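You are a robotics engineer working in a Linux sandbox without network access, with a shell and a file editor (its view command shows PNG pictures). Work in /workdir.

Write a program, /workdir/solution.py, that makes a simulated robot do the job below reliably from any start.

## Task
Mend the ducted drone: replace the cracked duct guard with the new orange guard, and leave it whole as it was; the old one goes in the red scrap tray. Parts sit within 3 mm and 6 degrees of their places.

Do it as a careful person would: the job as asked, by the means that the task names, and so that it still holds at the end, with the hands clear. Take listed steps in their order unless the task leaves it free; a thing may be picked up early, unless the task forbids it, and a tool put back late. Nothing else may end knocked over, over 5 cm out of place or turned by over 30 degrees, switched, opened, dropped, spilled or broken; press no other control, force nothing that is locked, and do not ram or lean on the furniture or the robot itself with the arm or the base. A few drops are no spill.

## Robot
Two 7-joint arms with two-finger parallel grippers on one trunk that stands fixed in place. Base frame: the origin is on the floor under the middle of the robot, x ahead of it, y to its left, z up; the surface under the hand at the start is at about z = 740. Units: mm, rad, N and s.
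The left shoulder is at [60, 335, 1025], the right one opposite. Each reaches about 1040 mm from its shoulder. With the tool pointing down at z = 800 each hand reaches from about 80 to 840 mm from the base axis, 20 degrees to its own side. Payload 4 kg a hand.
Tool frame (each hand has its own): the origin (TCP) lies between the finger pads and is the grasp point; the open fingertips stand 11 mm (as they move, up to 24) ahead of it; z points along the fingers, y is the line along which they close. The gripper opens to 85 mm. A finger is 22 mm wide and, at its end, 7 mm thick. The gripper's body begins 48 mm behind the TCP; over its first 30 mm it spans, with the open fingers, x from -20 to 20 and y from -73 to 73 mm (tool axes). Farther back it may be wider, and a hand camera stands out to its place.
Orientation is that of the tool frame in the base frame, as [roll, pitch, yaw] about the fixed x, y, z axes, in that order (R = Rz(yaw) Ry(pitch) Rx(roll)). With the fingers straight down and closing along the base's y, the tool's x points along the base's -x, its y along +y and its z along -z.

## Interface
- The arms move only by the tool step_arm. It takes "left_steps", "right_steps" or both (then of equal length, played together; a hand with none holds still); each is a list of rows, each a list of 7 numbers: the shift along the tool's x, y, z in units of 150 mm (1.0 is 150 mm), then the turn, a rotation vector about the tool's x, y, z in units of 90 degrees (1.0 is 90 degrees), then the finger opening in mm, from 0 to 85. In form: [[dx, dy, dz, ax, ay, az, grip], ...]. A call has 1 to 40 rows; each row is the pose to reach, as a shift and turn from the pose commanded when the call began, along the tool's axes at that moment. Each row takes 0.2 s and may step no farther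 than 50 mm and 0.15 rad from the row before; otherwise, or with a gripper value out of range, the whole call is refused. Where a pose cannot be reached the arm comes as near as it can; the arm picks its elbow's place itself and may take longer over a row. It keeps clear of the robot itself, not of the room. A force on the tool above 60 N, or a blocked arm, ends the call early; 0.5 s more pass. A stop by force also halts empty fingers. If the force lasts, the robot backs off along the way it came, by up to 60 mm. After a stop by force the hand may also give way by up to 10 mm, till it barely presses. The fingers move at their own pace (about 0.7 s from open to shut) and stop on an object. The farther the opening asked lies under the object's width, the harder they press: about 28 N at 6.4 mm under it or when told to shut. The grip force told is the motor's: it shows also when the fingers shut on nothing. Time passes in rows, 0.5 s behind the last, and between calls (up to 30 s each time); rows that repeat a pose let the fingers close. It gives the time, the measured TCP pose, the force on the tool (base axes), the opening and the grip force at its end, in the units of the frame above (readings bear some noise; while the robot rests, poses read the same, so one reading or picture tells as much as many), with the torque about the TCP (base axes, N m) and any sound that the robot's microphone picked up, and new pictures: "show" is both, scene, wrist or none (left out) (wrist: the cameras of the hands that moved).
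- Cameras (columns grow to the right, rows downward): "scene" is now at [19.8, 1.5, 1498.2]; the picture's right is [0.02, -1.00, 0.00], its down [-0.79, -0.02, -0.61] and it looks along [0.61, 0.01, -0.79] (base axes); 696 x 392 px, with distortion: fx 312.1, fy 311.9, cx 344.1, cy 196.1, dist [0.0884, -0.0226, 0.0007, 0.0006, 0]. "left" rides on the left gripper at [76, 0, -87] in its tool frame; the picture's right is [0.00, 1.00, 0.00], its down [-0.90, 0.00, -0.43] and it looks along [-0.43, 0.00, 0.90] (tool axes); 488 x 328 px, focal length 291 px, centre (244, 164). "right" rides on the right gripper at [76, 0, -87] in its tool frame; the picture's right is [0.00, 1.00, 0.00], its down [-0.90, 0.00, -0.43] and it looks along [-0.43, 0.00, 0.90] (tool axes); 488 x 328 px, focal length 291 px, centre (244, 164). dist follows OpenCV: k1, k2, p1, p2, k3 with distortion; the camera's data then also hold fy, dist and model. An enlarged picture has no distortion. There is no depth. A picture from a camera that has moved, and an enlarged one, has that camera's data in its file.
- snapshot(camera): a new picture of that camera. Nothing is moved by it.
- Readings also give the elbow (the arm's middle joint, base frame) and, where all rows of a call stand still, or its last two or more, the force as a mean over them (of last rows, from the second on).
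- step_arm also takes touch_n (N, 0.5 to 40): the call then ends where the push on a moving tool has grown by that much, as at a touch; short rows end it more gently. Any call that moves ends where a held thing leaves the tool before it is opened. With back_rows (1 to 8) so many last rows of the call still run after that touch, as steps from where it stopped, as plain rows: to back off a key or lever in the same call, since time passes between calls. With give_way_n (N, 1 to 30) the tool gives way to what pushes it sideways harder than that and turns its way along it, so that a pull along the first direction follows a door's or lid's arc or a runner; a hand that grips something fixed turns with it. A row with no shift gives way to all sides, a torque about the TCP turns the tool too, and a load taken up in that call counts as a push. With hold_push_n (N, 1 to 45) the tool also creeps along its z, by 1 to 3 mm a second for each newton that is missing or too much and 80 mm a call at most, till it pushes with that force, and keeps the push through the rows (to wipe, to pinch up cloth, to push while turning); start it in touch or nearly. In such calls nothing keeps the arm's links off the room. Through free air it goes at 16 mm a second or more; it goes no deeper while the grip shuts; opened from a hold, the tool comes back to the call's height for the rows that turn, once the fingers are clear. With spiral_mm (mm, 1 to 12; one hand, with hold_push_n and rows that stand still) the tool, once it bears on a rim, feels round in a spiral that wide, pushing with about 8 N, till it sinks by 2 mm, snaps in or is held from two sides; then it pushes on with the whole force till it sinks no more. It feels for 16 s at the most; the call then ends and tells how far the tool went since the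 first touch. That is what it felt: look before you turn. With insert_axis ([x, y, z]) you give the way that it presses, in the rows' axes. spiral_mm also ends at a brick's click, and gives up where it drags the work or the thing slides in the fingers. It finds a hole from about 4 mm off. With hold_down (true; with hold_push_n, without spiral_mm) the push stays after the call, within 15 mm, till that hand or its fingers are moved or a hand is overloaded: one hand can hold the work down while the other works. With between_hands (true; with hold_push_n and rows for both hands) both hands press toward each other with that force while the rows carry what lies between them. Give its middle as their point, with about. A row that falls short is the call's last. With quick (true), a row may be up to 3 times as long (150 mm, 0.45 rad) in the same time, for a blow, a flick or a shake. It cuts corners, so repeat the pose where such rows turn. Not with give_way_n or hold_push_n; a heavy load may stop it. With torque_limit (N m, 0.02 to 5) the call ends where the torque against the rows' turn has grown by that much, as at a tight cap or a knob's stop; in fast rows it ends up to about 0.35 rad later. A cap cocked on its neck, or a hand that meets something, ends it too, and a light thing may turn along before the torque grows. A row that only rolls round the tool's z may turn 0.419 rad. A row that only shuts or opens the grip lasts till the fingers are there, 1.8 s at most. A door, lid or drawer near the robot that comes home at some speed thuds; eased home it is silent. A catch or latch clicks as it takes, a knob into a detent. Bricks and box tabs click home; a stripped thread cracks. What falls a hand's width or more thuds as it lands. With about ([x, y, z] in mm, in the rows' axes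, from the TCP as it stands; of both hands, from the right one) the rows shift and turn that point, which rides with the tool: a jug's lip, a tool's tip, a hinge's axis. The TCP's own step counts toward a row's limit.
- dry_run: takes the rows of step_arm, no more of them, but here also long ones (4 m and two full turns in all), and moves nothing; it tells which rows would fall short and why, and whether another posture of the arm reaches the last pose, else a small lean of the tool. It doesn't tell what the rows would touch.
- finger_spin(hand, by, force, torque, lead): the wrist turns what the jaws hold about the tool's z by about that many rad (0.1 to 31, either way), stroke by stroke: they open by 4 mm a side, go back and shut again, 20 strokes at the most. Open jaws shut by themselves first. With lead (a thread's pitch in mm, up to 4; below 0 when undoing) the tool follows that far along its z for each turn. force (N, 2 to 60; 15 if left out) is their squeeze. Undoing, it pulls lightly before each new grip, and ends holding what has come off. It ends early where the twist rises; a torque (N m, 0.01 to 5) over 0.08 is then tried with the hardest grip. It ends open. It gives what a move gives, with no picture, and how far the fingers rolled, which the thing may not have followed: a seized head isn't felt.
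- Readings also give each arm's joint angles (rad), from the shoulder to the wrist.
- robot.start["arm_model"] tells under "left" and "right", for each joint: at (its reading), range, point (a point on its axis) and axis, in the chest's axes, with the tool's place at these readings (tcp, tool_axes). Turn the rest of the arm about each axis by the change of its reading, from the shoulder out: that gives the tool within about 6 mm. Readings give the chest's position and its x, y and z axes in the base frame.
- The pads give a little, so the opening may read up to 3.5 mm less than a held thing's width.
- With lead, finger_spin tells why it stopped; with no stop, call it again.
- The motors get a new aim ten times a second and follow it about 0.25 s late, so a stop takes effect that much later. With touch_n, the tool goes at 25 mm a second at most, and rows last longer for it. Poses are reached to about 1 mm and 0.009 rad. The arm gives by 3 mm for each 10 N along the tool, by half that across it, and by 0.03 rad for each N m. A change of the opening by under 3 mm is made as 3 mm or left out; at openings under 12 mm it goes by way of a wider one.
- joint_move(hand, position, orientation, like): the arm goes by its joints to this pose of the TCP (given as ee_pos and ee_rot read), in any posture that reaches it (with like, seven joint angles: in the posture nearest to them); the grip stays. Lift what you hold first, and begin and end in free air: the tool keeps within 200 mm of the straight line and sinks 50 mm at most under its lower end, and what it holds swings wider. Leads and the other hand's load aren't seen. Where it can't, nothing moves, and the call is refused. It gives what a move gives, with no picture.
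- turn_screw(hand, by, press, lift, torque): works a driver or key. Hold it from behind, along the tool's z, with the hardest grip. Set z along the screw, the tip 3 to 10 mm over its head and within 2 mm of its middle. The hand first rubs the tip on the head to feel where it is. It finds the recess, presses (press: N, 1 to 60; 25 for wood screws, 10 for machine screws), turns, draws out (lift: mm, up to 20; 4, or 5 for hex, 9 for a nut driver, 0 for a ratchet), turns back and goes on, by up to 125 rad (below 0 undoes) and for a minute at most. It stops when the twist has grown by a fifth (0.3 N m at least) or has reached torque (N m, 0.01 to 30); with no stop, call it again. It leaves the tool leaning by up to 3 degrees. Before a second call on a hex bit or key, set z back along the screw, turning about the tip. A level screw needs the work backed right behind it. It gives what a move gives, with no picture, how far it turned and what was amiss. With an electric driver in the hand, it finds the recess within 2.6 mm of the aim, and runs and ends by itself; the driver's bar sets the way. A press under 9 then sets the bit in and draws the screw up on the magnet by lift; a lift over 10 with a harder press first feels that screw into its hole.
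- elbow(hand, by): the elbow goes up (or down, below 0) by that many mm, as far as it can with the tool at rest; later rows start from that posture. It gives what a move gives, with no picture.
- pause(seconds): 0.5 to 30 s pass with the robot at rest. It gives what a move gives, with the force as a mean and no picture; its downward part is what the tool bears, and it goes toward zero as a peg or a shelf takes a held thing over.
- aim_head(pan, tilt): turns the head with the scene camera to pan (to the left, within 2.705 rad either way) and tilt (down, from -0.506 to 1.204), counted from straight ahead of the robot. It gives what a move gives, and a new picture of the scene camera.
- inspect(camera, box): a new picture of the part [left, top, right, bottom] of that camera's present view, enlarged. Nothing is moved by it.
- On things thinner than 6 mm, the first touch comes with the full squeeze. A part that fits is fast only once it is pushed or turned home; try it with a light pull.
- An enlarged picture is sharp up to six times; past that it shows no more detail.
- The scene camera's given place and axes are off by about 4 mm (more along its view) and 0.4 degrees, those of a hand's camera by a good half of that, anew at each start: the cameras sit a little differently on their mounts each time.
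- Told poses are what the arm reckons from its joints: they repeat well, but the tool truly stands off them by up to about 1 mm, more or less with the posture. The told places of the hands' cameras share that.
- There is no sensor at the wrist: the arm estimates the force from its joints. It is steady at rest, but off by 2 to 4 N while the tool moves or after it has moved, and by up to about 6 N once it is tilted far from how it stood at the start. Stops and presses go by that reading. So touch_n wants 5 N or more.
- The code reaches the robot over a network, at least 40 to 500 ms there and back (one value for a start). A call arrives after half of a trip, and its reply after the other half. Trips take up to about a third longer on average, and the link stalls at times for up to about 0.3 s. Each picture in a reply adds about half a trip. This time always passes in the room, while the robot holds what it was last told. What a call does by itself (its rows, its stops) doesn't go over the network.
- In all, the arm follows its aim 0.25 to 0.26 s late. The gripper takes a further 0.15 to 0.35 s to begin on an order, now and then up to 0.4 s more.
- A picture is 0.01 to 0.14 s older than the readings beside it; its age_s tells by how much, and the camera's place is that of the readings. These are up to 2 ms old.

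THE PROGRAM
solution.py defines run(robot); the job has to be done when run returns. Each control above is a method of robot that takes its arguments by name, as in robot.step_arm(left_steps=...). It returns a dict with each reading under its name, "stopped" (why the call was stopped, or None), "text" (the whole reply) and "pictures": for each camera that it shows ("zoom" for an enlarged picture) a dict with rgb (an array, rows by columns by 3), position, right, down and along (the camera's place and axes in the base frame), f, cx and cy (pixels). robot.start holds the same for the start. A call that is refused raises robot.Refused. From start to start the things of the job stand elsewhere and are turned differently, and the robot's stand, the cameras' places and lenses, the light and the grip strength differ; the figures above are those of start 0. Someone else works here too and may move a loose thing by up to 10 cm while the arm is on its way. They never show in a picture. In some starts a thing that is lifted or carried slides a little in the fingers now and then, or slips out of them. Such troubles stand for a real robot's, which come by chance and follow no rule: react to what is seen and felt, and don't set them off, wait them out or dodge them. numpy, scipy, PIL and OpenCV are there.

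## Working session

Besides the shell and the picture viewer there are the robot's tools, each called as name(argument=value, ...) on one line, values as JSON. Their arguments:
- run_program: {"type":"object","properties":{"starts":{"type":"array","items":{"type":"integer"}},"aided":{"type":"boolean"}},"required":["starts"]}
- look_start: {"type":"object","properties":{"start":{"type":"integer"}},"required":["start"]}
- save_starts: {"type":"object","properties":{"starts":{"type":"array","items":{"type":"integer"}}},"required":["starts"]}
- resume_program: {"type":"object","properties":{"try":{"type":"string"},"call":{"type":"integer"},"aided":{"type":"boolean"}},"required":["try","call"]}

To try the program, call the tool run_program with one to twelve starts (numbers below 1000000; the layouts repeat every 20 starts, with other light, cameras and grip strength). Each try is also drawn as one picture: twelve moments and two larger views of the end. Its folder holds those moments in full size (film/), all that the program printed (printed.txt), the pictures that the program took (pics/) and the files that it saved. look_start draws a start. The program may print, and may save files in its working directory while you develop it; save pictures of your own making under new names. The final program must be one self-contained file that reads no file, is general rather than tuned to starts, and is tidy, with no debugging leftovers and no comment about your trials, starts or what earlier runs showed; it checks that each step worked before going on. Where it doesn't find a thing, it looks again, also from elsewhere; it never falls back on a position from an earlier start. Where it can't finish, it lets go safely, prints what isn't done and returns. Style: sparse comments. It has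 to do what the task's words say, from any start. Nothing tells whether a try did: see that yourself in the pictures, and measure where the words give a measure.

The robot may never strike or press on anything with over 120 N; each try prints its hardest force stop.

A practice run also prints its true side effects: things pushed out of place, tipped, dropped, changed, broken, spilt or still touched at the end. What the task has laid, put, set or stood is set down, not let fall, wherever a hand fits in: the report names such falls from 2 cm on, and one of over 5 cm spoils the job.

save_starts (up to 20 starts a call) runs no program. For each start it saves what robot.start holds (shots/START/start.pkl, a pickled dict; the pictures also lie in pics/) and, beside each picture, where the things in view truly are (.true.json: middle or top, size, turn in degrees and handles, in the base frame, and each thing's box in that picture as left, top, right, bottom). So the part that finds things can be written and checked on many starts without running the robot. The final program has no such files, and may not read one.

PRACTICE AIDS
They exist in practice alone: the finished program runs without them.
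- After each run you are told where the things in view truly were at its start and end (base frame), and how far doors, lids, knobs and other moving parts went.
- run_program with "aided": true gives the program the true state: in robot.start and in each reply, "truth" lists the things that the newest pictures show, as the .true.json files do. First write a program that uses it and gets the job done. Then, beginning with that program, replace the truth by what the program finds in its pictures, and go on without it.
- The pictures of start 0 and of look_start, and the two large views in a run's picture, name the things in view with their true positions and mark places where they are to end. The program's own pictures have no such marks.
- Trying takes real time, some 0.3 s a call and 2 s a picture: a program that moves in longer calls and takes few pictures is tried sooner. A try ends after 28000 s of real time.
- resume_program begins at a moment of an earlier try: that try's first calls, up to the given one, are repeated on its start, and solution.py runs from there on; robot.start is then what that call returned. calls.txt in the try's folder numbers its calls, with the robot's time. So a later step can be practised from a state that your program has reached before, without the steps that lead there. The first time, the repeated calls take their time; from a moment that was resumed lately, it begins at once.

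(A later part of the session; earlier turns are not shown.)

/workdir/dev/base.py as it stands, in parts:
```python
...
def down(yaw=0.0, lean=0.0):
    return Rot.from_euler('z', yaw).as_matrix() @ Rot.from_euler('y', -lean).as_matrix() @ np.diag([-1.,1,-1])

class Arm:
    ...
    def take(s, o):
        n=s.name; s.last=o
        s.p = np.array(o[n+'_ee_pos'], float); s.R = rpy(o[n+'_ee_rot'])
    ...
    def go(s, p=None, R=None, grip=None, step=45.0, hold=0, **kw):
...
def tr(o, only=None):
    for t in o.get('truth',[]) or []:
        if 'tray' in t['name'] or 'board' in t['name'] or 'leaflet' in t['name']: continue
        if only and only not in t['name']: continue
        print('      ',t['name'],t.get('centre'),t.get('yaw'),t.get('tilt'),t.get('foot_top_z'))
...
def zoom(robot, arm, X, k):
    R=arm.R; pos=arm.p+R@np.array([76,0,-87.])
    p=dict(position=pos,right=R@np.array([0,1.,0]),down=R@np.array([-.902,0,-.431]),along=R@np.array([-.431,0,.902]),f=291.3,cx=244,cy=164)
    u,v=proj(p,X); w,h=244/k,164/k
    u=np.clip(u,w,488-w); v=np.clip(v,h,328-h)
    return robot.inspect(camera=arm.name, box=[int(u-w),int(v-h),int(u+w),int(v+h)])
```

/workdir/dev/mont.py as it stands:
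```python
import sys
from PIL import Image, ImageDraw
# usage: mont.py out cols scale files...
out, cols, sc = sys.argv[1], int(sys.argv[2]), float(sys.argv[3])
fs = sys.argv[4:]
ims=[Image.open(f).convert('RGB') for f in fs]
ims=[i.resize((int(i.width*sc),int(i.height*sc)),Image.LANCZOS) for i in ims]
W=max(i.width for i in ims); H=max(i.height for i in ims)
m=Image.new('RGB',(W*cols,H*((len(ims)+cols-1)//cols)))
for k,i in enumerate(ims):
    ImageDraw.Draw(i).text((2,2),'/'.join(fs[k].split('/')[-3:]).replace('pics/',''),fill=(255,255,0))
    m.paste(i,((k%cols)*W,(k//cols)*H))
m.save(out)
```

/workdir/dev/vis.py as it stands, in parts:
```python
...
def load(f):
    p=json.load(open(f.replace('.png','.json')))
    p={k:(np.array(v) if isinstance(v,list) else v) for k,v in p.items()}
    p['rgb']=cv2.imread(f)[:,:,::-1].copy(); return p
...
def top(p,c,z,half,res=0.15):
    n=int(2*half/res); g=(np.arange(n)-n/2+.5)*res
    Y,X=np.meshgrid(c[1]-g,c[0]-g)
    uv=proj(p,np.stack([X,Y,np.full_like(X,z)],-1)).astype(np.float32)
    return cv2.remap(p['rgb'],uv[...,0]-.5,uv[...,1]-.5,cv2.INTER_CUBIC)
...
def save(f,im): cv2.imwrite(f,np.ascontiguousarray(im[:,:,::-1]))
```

resume_program(try="runs/006_start0", call=131, aided=true)

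```text
start 0: the program ran to its end; ended at 298 s after 95 calls; force stops 0; side effects: d prop3 is still touched; picture: runs/007_start0/film.png
truly, at the start (base frame, mm): orange guard middle [664.0, 227.0, 760.0], turned -121.0 degrees; green propeller middle [615.0, -62.0, 803.0], turned -90.0 degrees; white propeller middle [615.0, 28.0, 803.0], turned -90.0 degrees; green propeller middle [525.0, 28.0, 803.0], turned -90.0 degrees; white propeller middle [525.0, -62.0, 803.0], turned -90.0 degrees; blue camera canopy middle [570.0, -10.0, 815.0], turned -90.0 degrees; cracked duct guard middle [570.0, -10.0, 793.0], turned -90.0 degrees; red scrap tray top [575.0, -260.0, 752.0], turned -90.0 degrees; red scrap tray middle [575.0, -260.0, 759.0], turned -90.0 degrees; ducted drone middle [570.0, -10.0, 778.0], turned -90.0 degrees; beige repair board middle [605.0, -10.0, 744.0], turned -90.0 degrees
truly, at the end (base frame, mm): orange guard middle [570.0, -10.0, 793.0], turned 180.0 degrees; green propeller middle [400.0, -23.0, 748.0], turned -91.0 degrees; white propeller middle [321.0, -23.0, 748.0], turned -90.0 degrees; green propeller middle [400.0, 52.0, 748.0], turned -90.0 degrees; white propeller middle [526.0, -59.0, 809.0], turned -87.0 degrees; blue camera canopy middle [401.0, -170.0, 754.0], turned -90.0 degrees; cracked duct guard middle [575.0, -261.0, 764.0], turned -91.0 degrees; red scrap tray top [575.0, -260.0, 752.0], turned -90.0 degrees; ducted drone middle [570.0, -9.0, 778.0], turned -90.0 degrees; beige repair board middle [605.0, -10.0, 744.0], turned -90.0 degrees; red scrap tray middle [575.0, -260.0, 759.0], turned -90.0 degrees; drone leaflet middle [900.0, -71.0, 873.0], turned -92.0 degrees; green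 swab tube middle [425.0, 705.0, 780.0], turned -90.0 degrees
and): the force on the tool changed by as much as was asked; the 
r 277.5 [527.1 -54.1 832. ] err [ 0.8 -0.3 -0.5] [ 0.1 -0.3 -0. ] F [0.1, -1.7, 12.3] op 11.9 20.9 
       white propeller [321.0, -23.0, 748.0] -90.0 0 [740.0, 756.0]
       white propeller [529.0, -61.0, 809.0] -87.0 6 [798.0, 820.0]
r 278.9 [527.9 -54.4 838. ] err [-0.9 -0.9 -6.5] [-0.2  0.3  0. ] F [1.2, -1.6, 1.5] op 11.9 20.5 
== offset (-1, 0)
r 279.8 [524.  -54.7 836. ] err [-0.1  0.8  0.3] [0. 0. 0.] F [0.2, -1.2, 0.4] op 11.9 20.1 
r 280.8 [524.  -54.7 836. ] err [ 0.2 -0.1 -0.1] [0. 0. 0.] F [0.0, -1.0, 0.3] op 11.9 20.0 
r 282.0 [524.2 -54.8 821.9] err [-0.1 -0.1 10.1] [0. 0. 0.] F [-0.8, -1.5, 1.3] op 11.9 19.8 stopped in row 1 (right hand): the force on the tool changed by as much as was asked; the 
r 284.1 [524.1 -54.9 832. ] err [ 0.1  0.1 -0.2] [ 0.  -0.2  0.1] F [-3.3, -3.8, 12.7] op 11.9 20.3 
       white propeller [321.0, -23.0, 748.0] -90.0 0 [740.0, 756.0]
       white propeller [525.0, -62.0, 809.0] -87.0 6 [798.0, 820.0]
r 285.5 [524.2 -54.8 838. ] err [ 0.1  0.  -6.1] [ 0.1  0.2 -0.1] F [-0.7, -1.8, 2.9] op 11.9 19.8 
== offset (-2, 0)
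r 286.4 [523.  -54.7 836. ] err [ 0.1 -0.2 -0.6] [0. 0. 0.] F [-1.2, -1.0, -0.4] op 11.9 19.9 
r 287.7 [523.1 -54.9 821.4] err [ 0.   0.  10.5] [0. 0. 0.] F [-1.3, -1.4, 0.5] op 11.9 19.5 stopped in row 1 (right hand): the force on the tool changed by as much as was asked; the 
r 289.8 [523.1 -54.9 831.9] err [ 0.   0.1 -0.1] [ 0.  -0.2  0. ] F [-4.0, -3.6, 11.8] op 11.9 20.2 
       white propeller [321.0, -23.0, 748.0] -90.0 0 [740.0, 756.0]
       white propeller [524.0, -62.0, 809.0] -87.0 5 [799.0, 820.0]
r 291.2 [523.1 -54.8 838. ] err [ 0.2  0.  -6.1] [-0.1  0.2  0. ] F [-1.3, -1.5, 1.9] op 11.9 19.9 
== offset (0, 3)
r 292.1 [525.  -51.7 836. ] err [-0.6  0.2 -1.1] [-0.   0.1 -0.1] F [-1.0, -1.4, -0.9] op 11.9 19.9 
r 293.1 [525.  -51.7 836. ] err [ 0.1  0.  -0.1] [-0.  -0.1  0.1] F [-1.3, -1.6, -0.6] op 11.9 20.1 
r 294.4 [525.1 -51.7 821.9] err [ 0.3 -0.3  9.9] [0. 0. 0.] F [-0.8, -1.6, 0.2] op 11.9 19.9 stopped in row 1 (right hand): the force on the tool changed by as much as was asked; the 
r 296.6 [525.4 -52.  831.8] err [ 0.1  0.3 -0.2] [-0.1 -0.1  0. ] F [-3.3, -3.6, 11.8] op 11.9 20.1 
       white propeller [321.0, -23.0, 748.0] -90.0 0 [740.0, 756.0]
       white propeller [526.0, -59.0, 809.0] -87.0 5 [798.0, 820.0]
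r 298.0 [525.5 -51.7 838. ] err [ 0.2  0.  -6.3] [ 0.1  0.1 -0.1] F [-1.0, -1.7, 1.8] op 11.9 20.6
```

```bash
cd /workdir; grep -v 321.0 runs/007_start0/printed.txt | cut -c1-170 | head -74; P=runs/007_start0/pics; python3 dev/mont.py /tmp/b.png 4 1.0 $(ls $P/*zoom.png | head -8)
```

```text
r 197.8 [400. -90. 880.] err [-0.3  0.2 -0.5] [-0.1  0.1 -0.1] F [1.7, -1.0, -0.8] op 25.6 0.1 
r 199.1 [400.3 -90.  785. ] err [ 0.2 -0.2 -0.4] [-0.   0.3 -0.1] F [0.5, -0.6, -0.6] op 25.6 0.0 
r 200.0 [400.3 -90.  780. ] err [ 0.3 -0.4  0.5] [ 0.1 -0.1 -0. ] F [0.6, -1.6, -0.6] op 25.6 0.1 
r 200.9 [400.3 -90.  780. ] err [-0.3  0.1  0.7] [-0.  -0.1  0. ] F [0.6, -1.7, -0.6] op 25.6 0.1 
r 201.8 [400.3 -90.  780. ] err [-0.3 -0.4 -0.6] [0.  0.1 0. ] F [0.7, -1.5, -1.1] op 25.6 0.0 
r 202.7 [400.3 -90.  780. ] err [0.7 0.7 0.5] [0. 0. 0.] F [0.2, -1.6, -1.6] op 25.6 0.1 
r 203.6 [400.3 -90.  780. ] err [-0.4 -0.5 -0.7] [0. 0. 0.] F [-0.1, -1.1, -1.6] op 25.6 0.1 
r 204.6 [400.3 -90.  772.5] err [0.1 0.1 0.3] [0. 0. 0.] F [-0.3, -1.8, -1.2] op 25.6 0.0 
r 206.4 [400.4 -89.9 772.8] err [-0.3  0.3  0.4] [-0.  -0.5 -0. ] F [-0.6, -1.7, -1.2] op 11.9 20.7 
r 207.7 [400. -90. 860.] err [ 0.7 -0.1  0.3] [0. 0. 0.] F [1.9, 0.2, -1.5] op 11.9 20.0 
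r 209.2 [525. -55. 860.] err [-0.1 -0.1 -1.1] [0.  0.1 0.4] F [-1.1, -0.3, 0.5] op 11.9 20.0 
== offset (0, 0)
r 210.1 [525.  -54.7 836. ] err [-0.5  0.9  0.2] [0. 0. 0.] F [-1.3, 0.4, 0.0] op 11.9 20.0 
r 211.0 [525.  -54.7 836. ] err [ 0.3 -0.6  0. ] [-0.   0.1 -0.1] F [-1.3, 0.8, -0.4] op 11.9 19.6 
r 211.9 [525.  -54.7 836. ] err [0.2 0.8 0.1] [-0.  -0.   0.1] F [-1.4, 0.4, -1.1] op 11.9 19.8 
r 212.8 [525.  -54.7 836. ] err [ 0.1 -0.4 -0.4] [0. 0. 0.] F [-1.1, 0.0, -0.9] op 11.9 19.5 
r 213.7 [525.  -54.7 836. ] err [ 0.1 -0.3 -0.2] [0. 0. 0.] F [-1.2, 0.0, -0.9] op 11.9 19.9 
r 214.6 [525.  -54.7 836. ] err [-1.1  0.8  0.7] [0. 0. 0.] F [-1.1, 0.3, -0.8] op 11.9 20.6 
r 216.0 [523.9 -53.9 822.7] err [ 0.7 -0.5  6.6] [0. 0. 0.] F [-0.8, -0.4, 0.4] op 11.9 19.8 stopped in row 1 (right hand): the force on the tool changed by as much as wa
r 218.1 [524.6 -54.4 829.3] err [ 0.2  0.2 -0.3] [ 0.  -0.2 -0.1] F [-3.7, -3.0, 11.7] op 11.9 19.9 
       white propeller [525.0, -61.0, 804.0] -90.0 0 [796.0, 812.0]
r 219.7 [524.8 -54.2 838. ] err [-0.2 -0.2 -7.8] [-0.1  0.2  0.1] F [-1.1, -0.3, -0.8] op 11.9 19.2 
== offset (0, 1)
r 220.6 [525.  -53.7 836. ] err [0.3 0.2 0.3] [ 0.1  0.  -0. ] F [0.3, -0.5, -1.3] op 11.9 19.8 
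r 221.5 [525.  -53.7 836. ] err [-1.1 -0.4  0.2] [-0.1 -0.   0. ] F [0.3, -0.5, -1.1] op 11.9 20.1 
r 222.4 [525.  -53.7 836. ] err [ 0.3 -0.1  0. ] [0. 0. 0.] F [0.3, -0.5, -1.3] op 11.9 19.3 
r 223.3 [525.  -53.7 836. ] err [ 0.3 -0.2  0.1] [0. 0. 0.] F [0.3, -0.5, -1.3] op 11.9 20.0 
r 224.2 [525.  -53.7 836. ] err [ 0.3 -0.2  0.1] [0. 0. 0.] F [0.3, -0.5, -1.3] op 11.9 19.8 
r 225.2 [525.  -53.7 836. ] err [-0.8  1.  -0.3] [0. 0. 0.] F [0.0, -0.6, -0.9] op 11.9 19.7 
r 226.4 [524.2 -52.7 821.7] err [ 0.3  0.  12.4] [0. 0. 0.] F [0.4, -1.0, -0.2] op 11.9 19.9 stopped in row 1 (right hand): the force on the tool changed by as much as wa
r 228.5 [524.5 -52.7 834.1] err [ 0.4  0.1 -0.4] [ 0.1 -0.3 -0.1] F [-1.4, -1.9, 12.2] op 11.9 20.0 
       white propeller [525.0, -59.0, 809.0] -90.0 3 [799.0, 819.0]
r 229.9 [524.9 -52.6 838. ] err [ 0.1  0.  -4.2] [-0.   0.2 -0. ] F [-0.3, -0.6, 4.3] op 11.9 20.1 
== offset (0, 2)
r 230.8 [525.  -52.7 836. ] err [ 0.5 -0.3 -2.3] [-0.   0.1 -0. ] F [0.5, 0.1, 1.3] op 11.9 20.1 
r 231.8 [525.  -52.7 836. ] err [-1.  -0.8 -1.6] [-0.1  0.1  0. ] F [0.4, -0.7, -1.3] op 11.9 20.1 
r 232.7 [525.  -52.7 836. ] err [0.3 0.8 0.8] [ 0.1 -0.1 -0. ] F [0.0, -0.3, -1.4] op 11.9 19.9 
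r 233.6 [525.  -52.7 836. ] err [ 0.4 -0.7 -0.4] [-0.1 -0.   0. ] F [0.4, -0.1, -1.3] op 11.9 20.1 
r 234.5 [525.  -52.7 836. ] err [-1.2  0.5 -0.5] [0. 0. 0.] F [0.1, -0.1, -0.9] op 11.9 20.2 
r 235.4 [525.  -52.7 836. ] err [ 0.9 -0.5  0.4] [0. 0. 0.] F [0.1, -0.5, -1.7] op 11.9 19.9 
r 236.7 [525.9 -53.2 822.4] err [ 0.1  0.1 11. ] [0. 0. 0.] F [0.1, -0.3, -0.4] op 11.9 20.4 stopped in row 1 (right hand): the force on the tool changed by as much as wa
r 238.8 [526.  -53.1 833.4] err [ 2.4  0.6 -1. ] [ 0.  -0.5 -0.1] F [0.6, -1.5, 11.6] op 11.9 20.2 
       white propeller [528.0, -59.0, 809.0] -88.0 14 [793.0, 824.0]
r 240.2 [528.4 -52.5 838. ] err [-0.1  0.  -5.5] [0.1 0.  0. ] F [3.4, 0.0, 3.4] op 11.9 20.8 
== offset (0, -1)
r 241.1 [525.  -55.7 836. ] err [-3.1  0.  -2.5] [-0.1  0.5  0.1] F [0.0, 0.4, -1.6] op 11.9 20.2 
r 242.0 [525.  -55.7 836. ] err [ 0.7  0.4 -0.2] [ 0.1 -0.1 -0.1] F [0.1, 0.6, -0.7] op 11.9 19.8 
r 242.9 [525.  -55.7 836. ] err [ 0.5 -1.  -0.3] [-0.1 -0.   0.1] F [0.3, 0.7, -0.5] op 11.9 20.4 
r 243.8 [525.  -55.7 836. ] err [-0.9  0.4  0.5] [0. 0. 0.] F [0.1, 0.8, -0.6] op 11.9 20.0 
r 244.7 [525.  -55.7 836. ] err [ 0.1  0.3 -0.5] [0. 0. 0.] F [-0.2, 0.8, -1.4] op 11.9 19.9 
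r 245.6 [525.  -55.7 836. ] err [ 0.1 -1.   0.9] [0. 0. 0.] F [-0.2, 1.0, -0.9] op 11.9 20.3 
r 246.9 [525.1 -56.7 822.9] err [ 0.3  0.1 10.1] [0. 0. 0.] F [-0.6, 1.8, 0.6] op 11.9 19.9 stopped in row 1 (right hand): the force on the tool changed by as much as was
r 249.0 [525.4 -56.6 833. ] err [ 0.5  0.  -0.5] [-0.1 -0.2 -0.1] F [-2.5, -1.8, 12.2] op 11.9 20.4 
       white propeller [526.0, -64.0, 809.0] -88.0 11 [796.0, 822.0]
r 250.4 [525.9 -56.6 838. ] err [ 0.1  0.1 -5.4] [-0.   0.1  0. ] F [0.9, 0.2, 2.6] op 11.9 19.8 
== offset (0, -2)
r 251.3 [525.  -56.7 836. ] err [-1.5  0.8 -1.3] [0.1 0.2 0.1] F [0.0, 1.4, -0.2] op 11.9 20.4 
r 252.2 [525.  -56.7 836. ] err [ 1.3 -0.5  0.6] [ 0.1 -0.2 -0.1] F [0.5, 1.4, 0.1] op 11.9 20.7 
r 253.1 [525.  -56.7 836. ] err [-0.6  0.8  0.2] [-0.1  0.1  0.1] F [1.0, 1.4, 0.2] op 11.9 20.4 
r 254.0 [525.  -56.7 836. ] err [-0.2 -0.5 -0.6] [ 0.  -0.1 -0.1] F [0.9, 1.2, 0.1] op 11.9 20.2 
r 254.9 [525.  -56.7 836. ] err [-0.3 -0.4  0.5] [-0.   0.1  0.1] F [1.1, 1.5, -0.1] op 11.9 19.9 
r 255.8 [525.  -56.7 836. ] err [ 0.5  0.6 -1. ] [0. 0. 0.] F [1.0, 1.1, 0.5] op 11.9 20.3 
r 257.1 [525.5 -56.1 821. ] err [ 0.3 -0.2 11.5] [0. 0. 0.] F [0.5, 0.6, 0.8] op 11.9 19.6 stopped in row 1 (right hand): the force on the tool changed by as much as was 
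r 259.2 [525.8 -56.3 832.5] err [ 0.   0.2 -0.1] [-0.1 -0.3 -0.1] F [-0.8, -1.5, 12.2] op 11.9 19.6 
       white propeller [526.0, -63.0, 809.0] -88.0 10 [796.0, 822.0]
r 260.6 [525.8 -56.1 838. ] err [ 0.1  0.  -5.5] [0.1 0.1 0. ] F [2.6, 0.7, 2.5] op 11.9 19.7 
== offset (1, 0)
r 261.6 [526.  -54.7 836. ] err [-0.5 -0.3 -1.8] [-0.1  0.3  0.1] F [0.5, 0.7, -0.6] op 11.9 20.2 
r 262.4 [526.  -54.7 836. ] err [-0.2 -0.5  1. ] [ 0.  -0.1 -0. ] F [0.3, 1.2, -0.7] op 11.9 19.9 
r 263.3 [526.  -54.7 836. ] err [ 0.   0.7 -0.1] [0. 0. 0.] F [0.3, 1.2, -0.3] op 11.9 19.9 
r 264.2 [526.  -54.7 836. ] err [-0.2 -0.6 -0.2] [0. 0. 0.] F [0.6, 1.6, -0.3] op 11.9 19.8 
r 265.2 [526.  -54.7 836. ] err [ 0.8  0.6 -0.3] [0. 0. 0.] F [0.1, 1.5, -0.4] op 11.9 20.5 
r 266.1 [526.  -54.7 836. ] err [-0.2 -0.5  0. ] [0. 0. 0.] F [0.1, 1.4, -0.1] op 11.9 20.0 
r 267.5 [525.8 -55.2 822. ] err [-0.5  0.9  5.5] [0. 0. 0.] F [-0.6, 0.2, 1.1] op 11.9 18.8 stopped in row 1 (right hand): the force on the tool changed by as much as was
```

View /tmp/b.png

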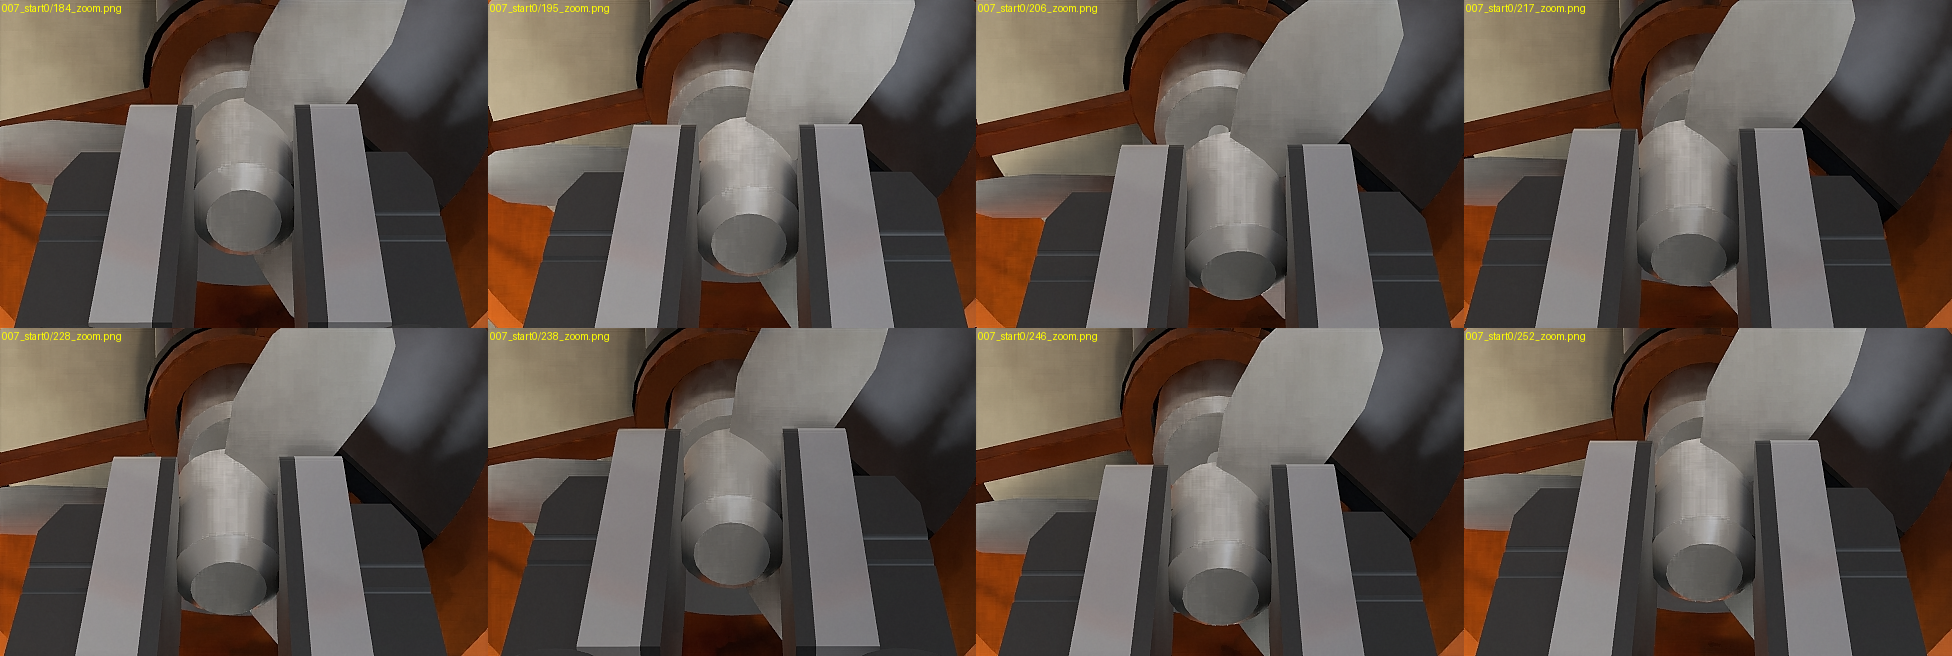

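```bash
cd /workdir; cat dev/base.py > solution.py; cat >> solution.py <<'EOF'
def run(robot):
    st = robot.start
    L, R = Arm(robot,'left',st), Arm(robot,'right',st)
    D=down()
    def rel(A,d,step=45,hold=0,**kw):
        return A.go(A.p+np.array(d,float),step=step,hold=hold,**kw)
    def approach(A,P,zs):
        for z in zs: A.go([P[0],P[1],z],step=2)
    R.go([400,-90,880],D,grip=26)
    R.go([400.3,-90,795],D); approach(R,[400.3,-90],[785,778,772.5])
    R.go(grip=0,hold=3)
    R.go([400,-90,860]); R.go([525,-55,860],D); R.go([525,-55,850],D)
    approach(R,[525,-54.7],[844,839,835])
    o=R.go(R.p-[0,0,12],touch_n=5)
    for f in (10,14,18,22,26,30):
        o=R.go(hold=6,hold_push_n=f)
        o=zoom(robot,R,[525,-55,800],4); tr(o,'white')
        if 'click' in R.last['text']: break
    R.go(); 
    for k in range(8): rel(R,[0,0,0.7],hold=2)
    o=zoom(robot,R,[525,-55,800],4); tr(o,'white')
    R.go([525,-55,860])
    print('settling')
    rng=np.random.default_rng(1)
    for mode in ('z2','z4','hold'):
        C=np.zeros(3); R.go([525,-55,900],D); rel(R,[0,0,-6],step=2); P0=R.p.copy()
        print(mode)
        for k in range(12):
            d=np.r_[rng.uniform(-.8,.8,2),{'z2':-2,'z4':-4,'hold':0}[mode]]
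            C+=d; Rm=R.R
            rows=[[float(x) for x in list(Rm.T@d*j/n/150)+[0,0,0,0]] for n in [2] for j in (1,2)]
            if mode=='hold': rows+=rows[-1:]*6
            o=robot.step_arm(right_steps=rows); R.take(o)
            print('   d',np.round(d,2),'e',np.round(R.p-P0-C,2), o['right_joint angles'])
EOF
```

```text
(no output)
```

resume_program(try="runs/006_start0", call=131, aided=true)

```text
start 0: the program ran to its end; ended at 303 s after 78 calls; force stops 0; side effects: d body was pushed out of place; picture: runs/008_start0/film.png
truly, at the start (base frame, mm): orange guard middle [664.0, 227.0, 760.0], turned -121.0 degrees; green propeller middle [615.0, -62.0, 803.0], turned -90.0 degrees; white propeller middle [615.0, 28.0, 803.0], turned -90.0 degrees; green propeller middle [525.0, 28.0, 803.0], turned -90.0 degrees; white propeller middle [525.0, -62.0, 803.0], turned -90.0 degrees; blue camera canopy middle [570.0, -10.0, 815.0], turned -90.0 degrees; cracked duct guard middle [570.0, -10.0, 793.0], turned -90.0 degrees; red scrap tray top [575.0, -260.0, 752.0], turned -90.0 degrees; red scrap tray middle [575.0, -260.0, 759.0], turned -90.0 degrees; ducted drone middle [570.0, -10.0, 778.0], turned -90.0 degrees; beige repair board middle [605.0, -10.0, 744.0], turned -90.0 degrees
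truly, at the end (base frame, mm): orange guard middle [524.0, -41.0, 793.0], turned 175.0 degrees; green propeller middle [400.0, -23.0, 748.0], turned -91.0 degrees; white propeller middle [321.0, -23.0, 748.0], turned -90.0 degrees; green propeller middle [400.0, 52.0, 748.0], turned -90.0 degrees; white propeller middle [474.0, -88.0, 803.0], turned -95.0 degrees; blue camera canopy middle [401.0, -170.0, 754.0], turned -90.0 degrees; cracked duct guard middle [575.0, -261.0, 764.0], turned -91.0 degrees; red scrap tray top [575.0, -260.0, 752.0], turned -90.0 degrees; ducted drone middle [524.0, -41.0, 778.0], turned -95.0 degrees; beige repair board middle [605.0, -10.0, 744.0], turned -90.0 degrees; red scrap tray middle [575.0, -260.0, 759.0], turned -90.0 degrees; drone leaflet middle [900.0, -71.0, 873.0], turned -92.0 degrees; green swab tube middle [425.0, 705.0, 780.0], turned -90.0 degrees
  d [ 0.74  0.36 -4.  ] e [-0.34  0.74 -0.4 ] [0.023, 0.934, -1.058, 1.374, 0.813, 1.292, 2.025]
   d [ 0.07 -0.36 -4.  ] e [ 0.1 -0.  -0.7] [0.019, 0.937, -1.054, 1.381, 0.819, 1.283, 2.023]
   d [-0.54  0.75 -4.  ] e [-0.26  0.05  0.  ] [0.023, 0.941, -1.051, 1.386, 0.822, 1.274, 2.016]
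   d [ 0.03 -0.61 -4.  ] e [-0.49  0.16 -0.2 ] [0.023, 0.946, -1.047, 1.393, 0.826, 1.265, 2.014]
   d [ 0.2   0.44 -4.  ] e [-0.28  0.12  0.1 ] [0.024, 0.949, -1.044, 1.396, 0.829, 1.258, 2.011]
   d [ 0.18  0.67 -4.  ] e [-0.27 -0.15  0.  ] [0.024, 0.955, -1.04, 1.4, 0.833, 1.251, 2.009]
   d [-0.74  0.05 -4.  ] e [ 0.07 -0.1  -0.4 ] [0.026, 0.96, -1.035, 1.405, 0.838, 1.243, 2.004]
   d [-0.07 -0.7  -4.  ] e [ 0.34 -0.2  -0.1 ] [0.026, 0.963, -1.031, 1.41, 0.841, 1.234, 2.002]
   d [ 0.23  0.56 -4.  ] e [ 0.21 -0.16  0.2 ] [0.028, 0.969, -1.028, 1.414, 0.845, 1.227, 1.998]
   d [ 0.15 -0.38 -4.  ] e [0.26 0.42 0.6 ] [0.028, 0.974, -1.025, 1.417, 0.848, 1.22, 1.997]
   d [ 0.54  0.02 -4.  ] e [-0.18  0.01 -0.4 ] [0.03, 0.979, -1.019, 1.421, 0.853, 1.211, 1.993]
   d [ 0.02  0.4  -4.  ] e [-0.  -0.1  0.3] [0.031, 0.984, -1.016, 1.424, 0.857, 1.204, 1.99]
r 273.8 [525. -55. 900.] err [-0.5  0.   0. ] [-0.1 -0.1  0.2] F [0.0, 0.1, -0.5] op 0.0 22.6 
r 275.1 [524.5 -55.  894. ] err [ 0.4  0.7 -0.1] [-0.1  0.1  0.1] F [0.9, -0.7, 0.3] op 0.0 22.5 
hold
   d [-0.56  0.51  0.  ] e [-0.44 -0.61  0.  ] [0.026, 0.932, -1.066, 1.365, 0.817, 1.314, 2.028]
   d [0.29 0.46 0.  ] e [ 0.17 -0.17  0.  ] [0.03, 0.934, -1.066, 1.36, 0.817, 1.316, 2.03]
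   d [-0.49  0.48  0.  ] e [-0.24 -0.55  0.  ] [0.03, 0.934, -1.066, 1.363, 0.817, 1.314, 2.028]
   d [-0.49 -0.67  0.  ] e [0.26 0.11 0.  ] [0.03, 0.934, -1.066, 1.363, 0.817, 1.314, 2.026]
   d [0.57 0.58 0.  ] e [-0.31 -0.46  0.  ] [0.03, 0.934, -1.066, 1.363, 0.817, 1.314, 2.028]
   d [ 0.6  -0.04  0.  ] e [ 0.19 -0.42  0.1 ] [0.03, 0.934, -1.066, 1.36, 0.817, 1.316, 2.03]
   d [-0.36 -0.79  0.  ] e [-0.45 -0.13 -0.5 ] [0.028, 0.934, -1.066, 1.363, 0.817, 1.312, 2.028]
   d [0.23 0.35 0.  ] e [-0.69 -0.48 -0.4 ] [0.028, 0.934, -1.066, 1.363, 0.817, 1.312, 2.028]
   d [ 0.54 -0.35  0.  ] e [-0.22 -0.13 -0.1 ] [0.03, 0.934, -1.065, 1.36, 0.817, 1.314, 2.03]
   d [-0.46  0.22  0.  ] e [ 0.23 -0.36 -0.2 ] [0.03, 0.934, -1.065, 1.36, 0.817, 1.314, 2.03]
   d [0.49 0.74 0.  ] e [-0.45 -0.1  -0.1 ] [0.031, 0.935, -1.065, 1.358, 0.817, 1.316, 2.03]
   d [-0.56 -0.03  0.  ] e [ 0.1  -0.07 -0.1 ] [0.031, 0.935, -1.065, 1.358, 0.817, 1.316, 2.03]
```

```bash
cd /workdir; grep -v 321.0 runs/008_start0/printed.txt | cut -c1-170 | head -50
```

```text
r 197.8 [400. -90. 880.] err [-1.4 -0.2 -0.8] [-0.1  0.2 -0. ] F [1.5, -0.8, -0.9] op 25.6 0.1 
r 198.9 [400.3 -90.  795. ] err [0.7 0.2 1.1] [-0.  -0.2 -0.1] F [1.0, -0.7, -0.2] op 25.6 0.1 
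r 200.8 [400.3 -90.  785. ] err [ 0.3 -0.8 -0.4] [ 0.1 -0.   0. ] F [1.4, -1.3, -0.5] op 25.6 0.1 
r 202.3 [400.3 -90.  778. ] err [0.7 0.4 0.1] [-0.  -0.1  0.1] F [0.6, -1.5, -0.6] op 25.6 0.1 
r 203.6 [400.3 -90.  772.5] err [-0.5 -0.1 -0.7] [-0.1  0.1 -0.1] F [0.1, -0.7, -1.4] op 25.6 0.1 
r 205.5 [399.8 -90.1 771.8] err [ 0.1 -0.1  0.4] [ 0.1 -0.   0. ] F [0.3, -0.6, -1.3] op 11.9 28.1 
r 206.6 [400. -90. 860.] err [0.1 0.  0.8] [-0.  -0.1 -0. ] F [-0.3, -0.7, -1.5] op 11.9 27.4 
r 207.9 [525. -55. 860.] err [ 0.   0.9 -1.6] [0.1 0.4 0. ] F [0.3, -0.9, -1.5] op 11.9 28.0 
r 208.8 [525. -55. 850.] err [0.2 0.  0.8] [-0.4 -0.4  0. ] F [0.3, -0.6, -0.7] op 11.9 27.8 
r 210.3 [525.  -54.7 844. ] err [-0.1 -0.4 -0.2] [ 0.1 -0.  -0.1] F [-0.8, -0.7, -1.2] op 11.9 28.1 
r 211.7 [525.  -54.7 839. ] err [-0.3 -0.2 -0.2] [0.1 0.1 0.1] F [-0.6, -1.2, -1.0] op 11.9 27.5 
r 212.8 [525.  -54.7 835. ] err [-0.1 -0.2  0.3] [ 0.  -0.1 -0.1] F [0.2, -1.4, -0.6] op 11.9 27.9 
r 214.1 [524.9 -54.9 823.3] err [-0.2  0.6  5.1] [0. 0. 0.] F [-0.1, -1.5, 0.5] op 11.9 27.8 stopped in row 1 (right hand): the force on the tool changed by as much as wa
r 216.2 [524.7 -54.3 828.4] err [ 0.2 -0.1 -0.3] [0. 0. 0.] F [-3.8, -3.8, 10.6] op 11.9 27.5 
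       white propeller [526.0, -61.0, 804.0] -90.0 0 [796.0, 812.0]
r 218.7 [524.9 -54.4 828.1] err [ 0.   0.1 -0.1] [-0.  -0.1 -0. ] F [-3.3, -4.3, 14.1] op 11.9 28.4 
       white propeller [526.0, -61.0, 804.0] -90.0 0 [796.0, 812.0]
r 221.1 [524.9 -54.3 828. ] err [-0.3  0.1 -1. ] [-0.2  0.   0. ] F [-5.9, -5.3, 18.2] op 11.9 27.4 
     ['heard: snap']
       white propeller [525.0, -61.0, 803.0] -90.0 0 [795.0, 811.0]
r 223.5 [524.6 -54.2 827. ] err [ 0.6 -0.1 -1.4] [ 0.  -0.1 -0. ] F [-5.4, -6.0, 23.0] op 11.9 27.9 
       white propeller [525.0, -61.0, 803.0] -90.0 0 [795.0, 811.0]
r 225.9 [525.2 -54.3 825.6] err [ 0.1  0.1 -0.1] [ 0.1 -0.1  0. ] F [-6.3, -6.7, 26.4] op 11.9 27.6 
       white propeller [525.0, -61.0, 803.0] -90.0 0 [795.0, 811.0]
r 228.3 [525.3 -54.2 825.5] err [ 0.2  0.1 -0.2] [ 0.  -0.1 -0. ] F [-7.0, -7.3, 29.6] op 11.9 28.1 
       white propeller [526.0, -61.0, 803.0] -90.0 0 [795.0, 811.0]
r 229.5 [525.5 -54.1 825.3] err [ 0.   0.  -0.1] [-0.1  0.1 -0. ] F [-6.8, -7.1, 29.5] op 11.9 27.1 
r 230.9 [525.5 -54.1 825.9] err [ 0.1  0.1 -0.7] [0. 0. 0.] F [-6.7, -7.1, 28.2] op 11.9 28.3 
r 232.2 [525.6 -54.  825.9] err [ 0.1  0.  -0.7] [0. 0. 0.] F [-6.6, -6.9, 28.2] op 11.9 27.9 
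r 233.5 [525.7 -54.  825.9] err [ 0.2  0.  -0.7] [0. 0. 0.] F [-6.2, -6.6, 26.5] op 11.9 27.5 
r 234.8 [525.9 -54.  825.9] err [ 0.   0.  -0.7] [0. 0. 0.] F [-5.9, -6.3, 24.7] op 11.9 28.1 
r 236.1 [525.9 -54.  825.9] err [ 0.1  0.1 -0.7] [0. 0. 0.] F [-5.8, -6.2, 24.8] op 11.9 28.0 
r 237.4 [526.  -53.9 825.9] err [ 0.  -0.1 -0.7] [ 0.1 -0.1  0.1] F [-3.3, -3.8, 21.5] op 11.9 27.8 
r 238.7 [526.  -54.  825.9] err [ 0.   0.1 -0.7] [0.1 0.  0. ] F [-2.9, -3.6, 20.3] op 11.9 27.7 
r 240.0 [526.  -53.9 825.9] err [ 0.1  0.  -0.7] [0. 0. 0.] F [-2.5, -3.3, 18.7] op 11.9 28.3 
       white propeller [526.0, -61.0, 803.0] -90.0 0 [795.0, 811.0]
r 241.2 [525. -55. 860.] err [ -0.4  -1.4 -16.5] [-0.3  0.7 -0.1] F [1.2, -0.1, -9.2] op 11.9 27.4 
settling
r 242.5 [525. -55. 900.] err [-0.4  1.1  7.2] [ 0.4 -0.3  0.3] F [-0.2, -0.5, 0.6] op 0.0 22.3 stopped in row 2 (right hand): the held thing left the tool; the commanded 
r 243.8 [524.6 -53.9 901.2] err [ 0.1 -0.2  0.3] [-0.1  0.1 -0. ] F [-0.6, 0.1, 0.1] op 0.0 22.4 
z2
   d [ 0.02  0.72 -2.  ] e [ 0.38 -0.42 -0.3 ] [0.019, 0.927, -1.075, 1.361, 0.812, 1.314, 2.035]
   d [-0.57  0.72 -2.  ] e [ 0.45 -0.14 -0.2 ] [0.023, 0.929, -1.073, 1.363, 0.813, 1.311, 2.03]
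   d [-0.3  -0.12 -2.  ] e [ 0.35 -0.12  0.4 ] [0.023, 0.93, -1.072, 1.368, 0.815, 1.306, 2.028]
   d [ 0.52 -0.15 -2.  ] e [ 0.43 -0.07 -0.2 ] [0.023, 0.934, -1.07, 1.368, 0.817, 1.304, 2.028]
   d [ 0.08 -0.76 -2.  ] e [ 0.55 -0.21 -0.4 ] [0.021, 0.935, -1.068, 1.374, 0.82, 1.297, 2.028]
   d [ 0.41  0.06 -2.  ] e [ 0.04 -0.18 -0.5 ] [0.021, 0.937, -1.066, 1.375, 0.822, 1.293, 2.026]
   d [-0.27  0.46 -2.  ] e [ 0.61 -0.44 -0.1 ] [0.023, 0.939, -1.065, 1.377, 0.824, 1.29, 2.025]
   d [-0.31 -0.07 -2.  ] e [ 0.03 -0.26 -0.7 ] [0.023, 0.941, -1.061, 1.382, 0.826, 1.285, 2.021]
   d [-0.59 -0.16 -2.  ] e [ 0.02 -0.01 -0.3 ] [0.023, 0.942, -1.059, 1.388, 0.827, 1.279, 2.018]
```

```bash
cd /workdir; cat dev/base.py > solution.py; cat >> solution.py <<'EOF'
def run(robot):
    st = robot.start
    L, R = Arm(robot,'left',st), Arm(robot,'right',st)
    D=down()
    R.go([560,-10,900],D); R.go([560,-10,860],D)
    rng=np.random.default_rng(1)
    C=np.zeros(3); Rm=R.R.copy(); out=[]
    for k in range(40):
        d=np.r_[rng.uniform(-.7,.7,2),0] if k<25 else np.r_[rng.uniform(-.7,.7,2),-1.5]
        C+=d
        rows=[[float(x) for x in list(Rm.T@d/150)+[0,0,0,85]]]
        o=robot.step_arm(right_steps=rows); R.take(o)
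        z=robot.inspect(camera='right', box=[163,110,325,219])
        out.append(dict(C=C.copy(),p=R.p,R=R.R,q=o['right_joint angles'],pic=z['pictures']['zoom']))
    pickle.dump(out,open('steps.pkl','wb'))
EOF
```

```text
(no output)
```

run_program(starts=[0])

```text
start 0: the program ran to its end; ended at 53 s after 82 calls; force stops 0; side effects: none; picture: runs/009_start0/film.png
truly, at the start (base frame, mm): orange guard middle [664.0, 227.0, 760.0], turned -121.0 degrees; green propeller middle [615.0, -62.0, 803.0], turned -90.0 degrees; white propeller middle [615.0, 28.0, 803.0], turned -90.0 degrees; green propeller middle [525.0, 28.0, 803.0], turned -90.0 degrees; white propeller middle [525.0, -62.0, 803.0], turned -90.0 degrees; blue camera canopy middle [570.0, -10.0, 815.0], turned -90.0 degrees; cracked duct guard middle [570.0, -10.0, 793.0], turned -90.0 degrees; red scrap tray top [575.0, -260.0, 752.0], turned -90.0 degrees; red scrap tray middle [575.0, -260.0, 759.0], turned -90.0 degrees; ducted drone middle [570.0, -10.0, 778.0], turned -90.0 degrees; beige repair board middle [605.0, -10.0, 744.0], turned -90.0 degrees
truly, at the end (base frame, mm): orange guard middle [664.0, 227.0, 760.0], turned -121.0 degrees; green propeller middle [615.0, -62.0, 803.0], turned -90.0 degrees; white propeller middle [615.0, 28.0, 803.0], turned -90.0 degrees; green propeller middle [525.0, 28.0, 803.0], turned -90.0 degrees; white propeller middle [525.0, -62.0, 803.0], turned -90.0 degrees; blue camera canopy middle [570.0, -10.0, 815.0], turned -90.0 degrees; cracked duct guard middle [570.0, -10.0, 793.0], turned -90.0 degrees; red scrap tray top [575.0, -260.0, 752.0], turned -90.0 degrees; ducted drone middle [570.0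, -10.0, 778.0], turned -90.0 degrees; beige repair board middle [605.0, -10.0, 744.0], turned -90.0 degrees; red scrap tray middle [575.0, -260.0, 759.0], turned -90.0 degrees; drone leaflet middle [900.0, -71.0, 873.0], turned -92.0 degrees
r 2.8 [560. -10. 900.] err [ 1.  -0.9  1.2] [ 0.1 -0.2 -0.1] F [1.7, -1.2, 0.0] op 85.3 0.1 
r 4.4 [560. -10. 860.] err [-0.6  0.4 -0.4] [-0.1  0.  -0.1] F [1.4, -1.1, 1.2] op 85.3 0.0
```

```bash
cd /workdir; cat > /tmp/t.py <<'EOF'
import sys; sys.path.insert(0,'dev')
from vis import *; import pickle, glob
o=pickle.load(open(glob.glob('runs/009*/**/steps.pkl',recursive=True)[0],'rb'))
save('/tmp/a.png',o[0]['pic']['rgb'])
def cen(pic):
    im=top(pic,(570,-10),829,24,0.1).astype(np.float32)
    return im
ref=cv2.cvtColor(cen(o[0]['pic']),cv2.COLOR_RGB2GRAY)
def blue(pic):
    im=cen(pic); return im
print('k  commanded  told-cmd  cam-cmd | apparent shift of canopy top in told camera frame')
m=np.zeros(ref.shape,np.uint8); m[60:-110,60:-60]=1
r0=cen(o[0]['pic'])[...,2]-cen(o[0]['pic'])[...,0]
for k,e in enumerate(o):
    im=cen(e['pic']); b=im[...,2]-im[...,0]
    W=np.eye(2,3,dtype=np.float32)
    _,W=cv2.findTransformECC(r0,b,W,cv2.MOTION_TRANSLATION,(3,100,1e-5),m,9)
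    sh=np.array([-W[1,2],-W[0,2]])*0.1
    dc=e['C']-o[0]['C']
    print(k,np.round(dc,2),np.round(e['p']-o[0]['p']-dc,2),np.round(e['pic']['position']-o[0]['pic']['position']-dc,2),'|',np.round(sh,2), np.round(e['R'].T@(e['pic']['position']-e['p']),1))
EOF
python3 /tmp/t.py
```

```text
k  commanded  told-cmd  cam-cmd | apparent shift of canopy top in told camera frame
0 [0. 0. 0.] [0. 0. 0.] [0. 0. 0.] | [-0. -0.] [ 75.9  -0.5 -85.9]
1 [-0.5   0.63  0.  ] [-0.1   0.97 -1.1 ] [-0.2   0.77 -0.8 ] | [-1.22  0.33] [ 76.   -0.7 -86.2]
2 [-0.76  0.52  0.  ] [ 0.26  0.98 -0.9 ] [ 0.06  0.88 -0.6 ] | [-1.07  0.34] [ 76.1  -0.6 -86.2]
3 [-0.3   0.39  0.  ] [-0.2   1.11 -0.9 ] [-0.4   1.01 -0.7 ] | [-1.14  0.33] [ 76.1  -0.6 -86.1]
4 [-0.23 -0.27  0.  ] [-0.47  0.87 -1.  ] [-0.47  0.47 -0.5 ] | [-0.98  0.13] [ 75.9  -0.7 -86.4]
5 [ 0.12 -0.21  0.  ] [-0.22  0.81 -0.8 ] [-0.12  0.61 -0.4 ] | [-0.22  0.11] [ 75.9  -0.7 -86.2]
6 [-0.12  0.19  0.  ] [ 0.12  0.41 -0.5 ] [ 0.12  0.21 -0.2 ] | [-0.    0.09] [ 75.9  -0.7 -86.2]
7 [-0.39  0.12  0.  ] [ 0.29  0.48 -0.6 ] [ 0.39  0.28 -0.2 ] | [-0.02  0.09] [ 75.8  -0.7 -86.3]
8 [-0.9  -0.01  0.  ] [-0.3   0.61 -0.6 ] [0.1  0.41 0.  ] | [-0.65  0.28] [ 75.5  -0.7 -86.5]
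9 [-1.32 -0.34  0.  ] [ 0.22  0.94 -0.6 ] [ 0.52  0.84 -0.1 ] | [-0.75  0.37] [ 75.6  -0.6 -86.4]
10 [-0.97 -0.65  0.  ] [-0.13  1.25 -0.6 ] [ 0.17  1.15 -0.1 ] | [-0.74  0.35] [ 75.6  -0.6 -86.4]
11 [-0.99  0.02  0.  ] [-0.11  0.58 -0.5 ] [ 0.19  0.48 -0.1 ] | [-0.75  0.35] [ 75.6  -0.6 -86.3]
12 [-0.34  0.34  0.  ] [ 0.44  1.16 -0.1 ] [ 0.44  1.16 -0.2 ] | [-0.03  0.24] [ 75.9  -0.5 -85.8]
13 [-0.29  0.02  0.  ] [ 0.49  0.18 -0.6 ] [ 0.39  0.28 -0.3 ] | [-0.07  0.1 ] [ 76.   -0.4 -86.2]
14 [-0.76  0.68  0.  ] [-0.34  0.82 -0.4 ] [-0.34  0.72  0.  ] | [-0.95  0.35] [ 75.9  -0.6 -86.3]
15 [-0.74  0.14  0.  ] [-0.16  1.16 -0.3 ] [-0.36  1.16  0.  ] | [-0.97  0.27] [ 76.1  -0.5 -86.2]
16 [-0.57  0.53  0.  ] [-0.33  0.77 -0.3 ] [-0.53  0.77  0.  ] | [-0.97  0.27] [ 76.1  -0.5 -86.2]
17 [-0.41  1.12  0.  ] [ 0.71  1.18 -0.1 ] [ 0.51  1.38 -0.2 ] | [0.01 0.36] [ 76.2  -0.3 -85.7]
18 [-1.05  1.16  0.  ] [-0.05  1.34 -0.5 ] [0.15 1.14 0.  ] | [-0.77  0.4 ] [ 75.7  -0.7 -86.4]
19 [-1.11  0.54  0.  ] [ 0.11  0.76 -0.4 ] [0.31 0.66 0.  ] | [-0.67  0.23] [ 75.7  -0.4 -86.3]
20 [-0.91  1.04  0.  ] [-0.09  0.36 -0.3 ] [ 0.11  0.26 -0.1 ] | [-0.74  0.31] [ 75.7  -0.6 -86.1]
21 [-0.78  0.7   0.  ] [-0.22  0.7  -0.3 ] [-0.02  0.6  -0.1 ] | [-0.74  0.3 ] [ 75.7  -0.6 -86.1]
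22 [-0.31  0.71  0.  ] [ 0.51  0.69 -0.2 ] [ 0.51  0.49 -0.1 ] | [0.18 0.11] [ 75.9  -0.7 -86. ]
23 [-0.29  1.07  0.  ] [ 0.49  1.53 -0.3 ] [ 0.59  1.13 -0.2 ] | [0.22 0.21] [ 75.8  -0.9 -86. ]
24 [-0.78  1.52  0.  ] [-0.22  0.98 -0.5 ] [-0.12  0.68 -0.1 ] | [-0.83  0.37] [ 75.8  -0.8 -86.3]
25 [-0.53  1.92 -1.5 ] [-0.17  0.38 -0.3 ] [-0.17  0.48 -0.1 ] | [-1.76  0.43] [ 75.9  -0.4 -86.1]
26 [-0.96  2.34 -3.  ] [ 0.36  1.56 -0.6 ] [ 0.16  1.26 -0.7 ] | [-3.43  0.88] [ 76.1  -0.8 -85.8]
27 [-1.39  1.76 -4.5 ] [ 0.59  0.64 -0.5 ] [ 0.59  0.54 -0.1 ] | [-4.08  1.53] [ 75.9  -0.6 -86.3]
28 [-0.89  2.26 -6.  ] [ 0.19  0.54 -0.2 ] [0.29 0.44 0.1 ] | [-4.84  2.02] [ 75.8  -0.6 -86.2]
29 [-0.37  2.22 -7.5 ] [-0.33  0.48 -1.1 ] [-0.23  0.48 -0.7 ] | [-6.57  2.53] [ 75.9  -0.5 -86.2]
30 [-0.68  1.53 -9.  ] [-0.02  1.17 -0.4 ] [-0.02  0.97  0.2 ] | [-7.07  2.81] [ 75.9  -0.7 -86.5]
31 [ -0.48   1.84 -10.5 ] [-0.22  0.96 -1.2 ] [-0.12  0.86 -1.  ] | [-8.97  3.32] [ 75.9  -0.6 -86. ]
32 [-1.00e-02  1.53e+00 -1.20e+01] [-0.69  1.27 -0.5 ] [-0.49  1.37 -0.1 ] | [-9.29  3.5 ] [ 75.7  -0.4 -86.3]
33 [ -0.41   1.73 -13.5 ] [-0.09  1.07 -0.3 ] [-0.29  0.87  0.2 ] | [-10.38   3.52] [ 76.2  -0.7 -86.3]Traceback (most recent call last):
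  File "/tmp/t.py", line 17, in <module>
    _,W=cv2.findTransformECC(r0,b,W,cv2.MOTION_TRANSLATION,(3,100,1e-5),m,9)
        ~~~~~~~~~~~~~~~~~~~~^^^^^^^^^^^^^^^^^^^^^^^^^^^^^^^^^^^^^^^^^^^^^^^^
cv2.error: OpenCV(4.12.0) /io/opencv/modules/video/src/ecc.cpp:574: error: (-7:Iterations do not converge) NaN encountered. in function 'findTransformECC'
```

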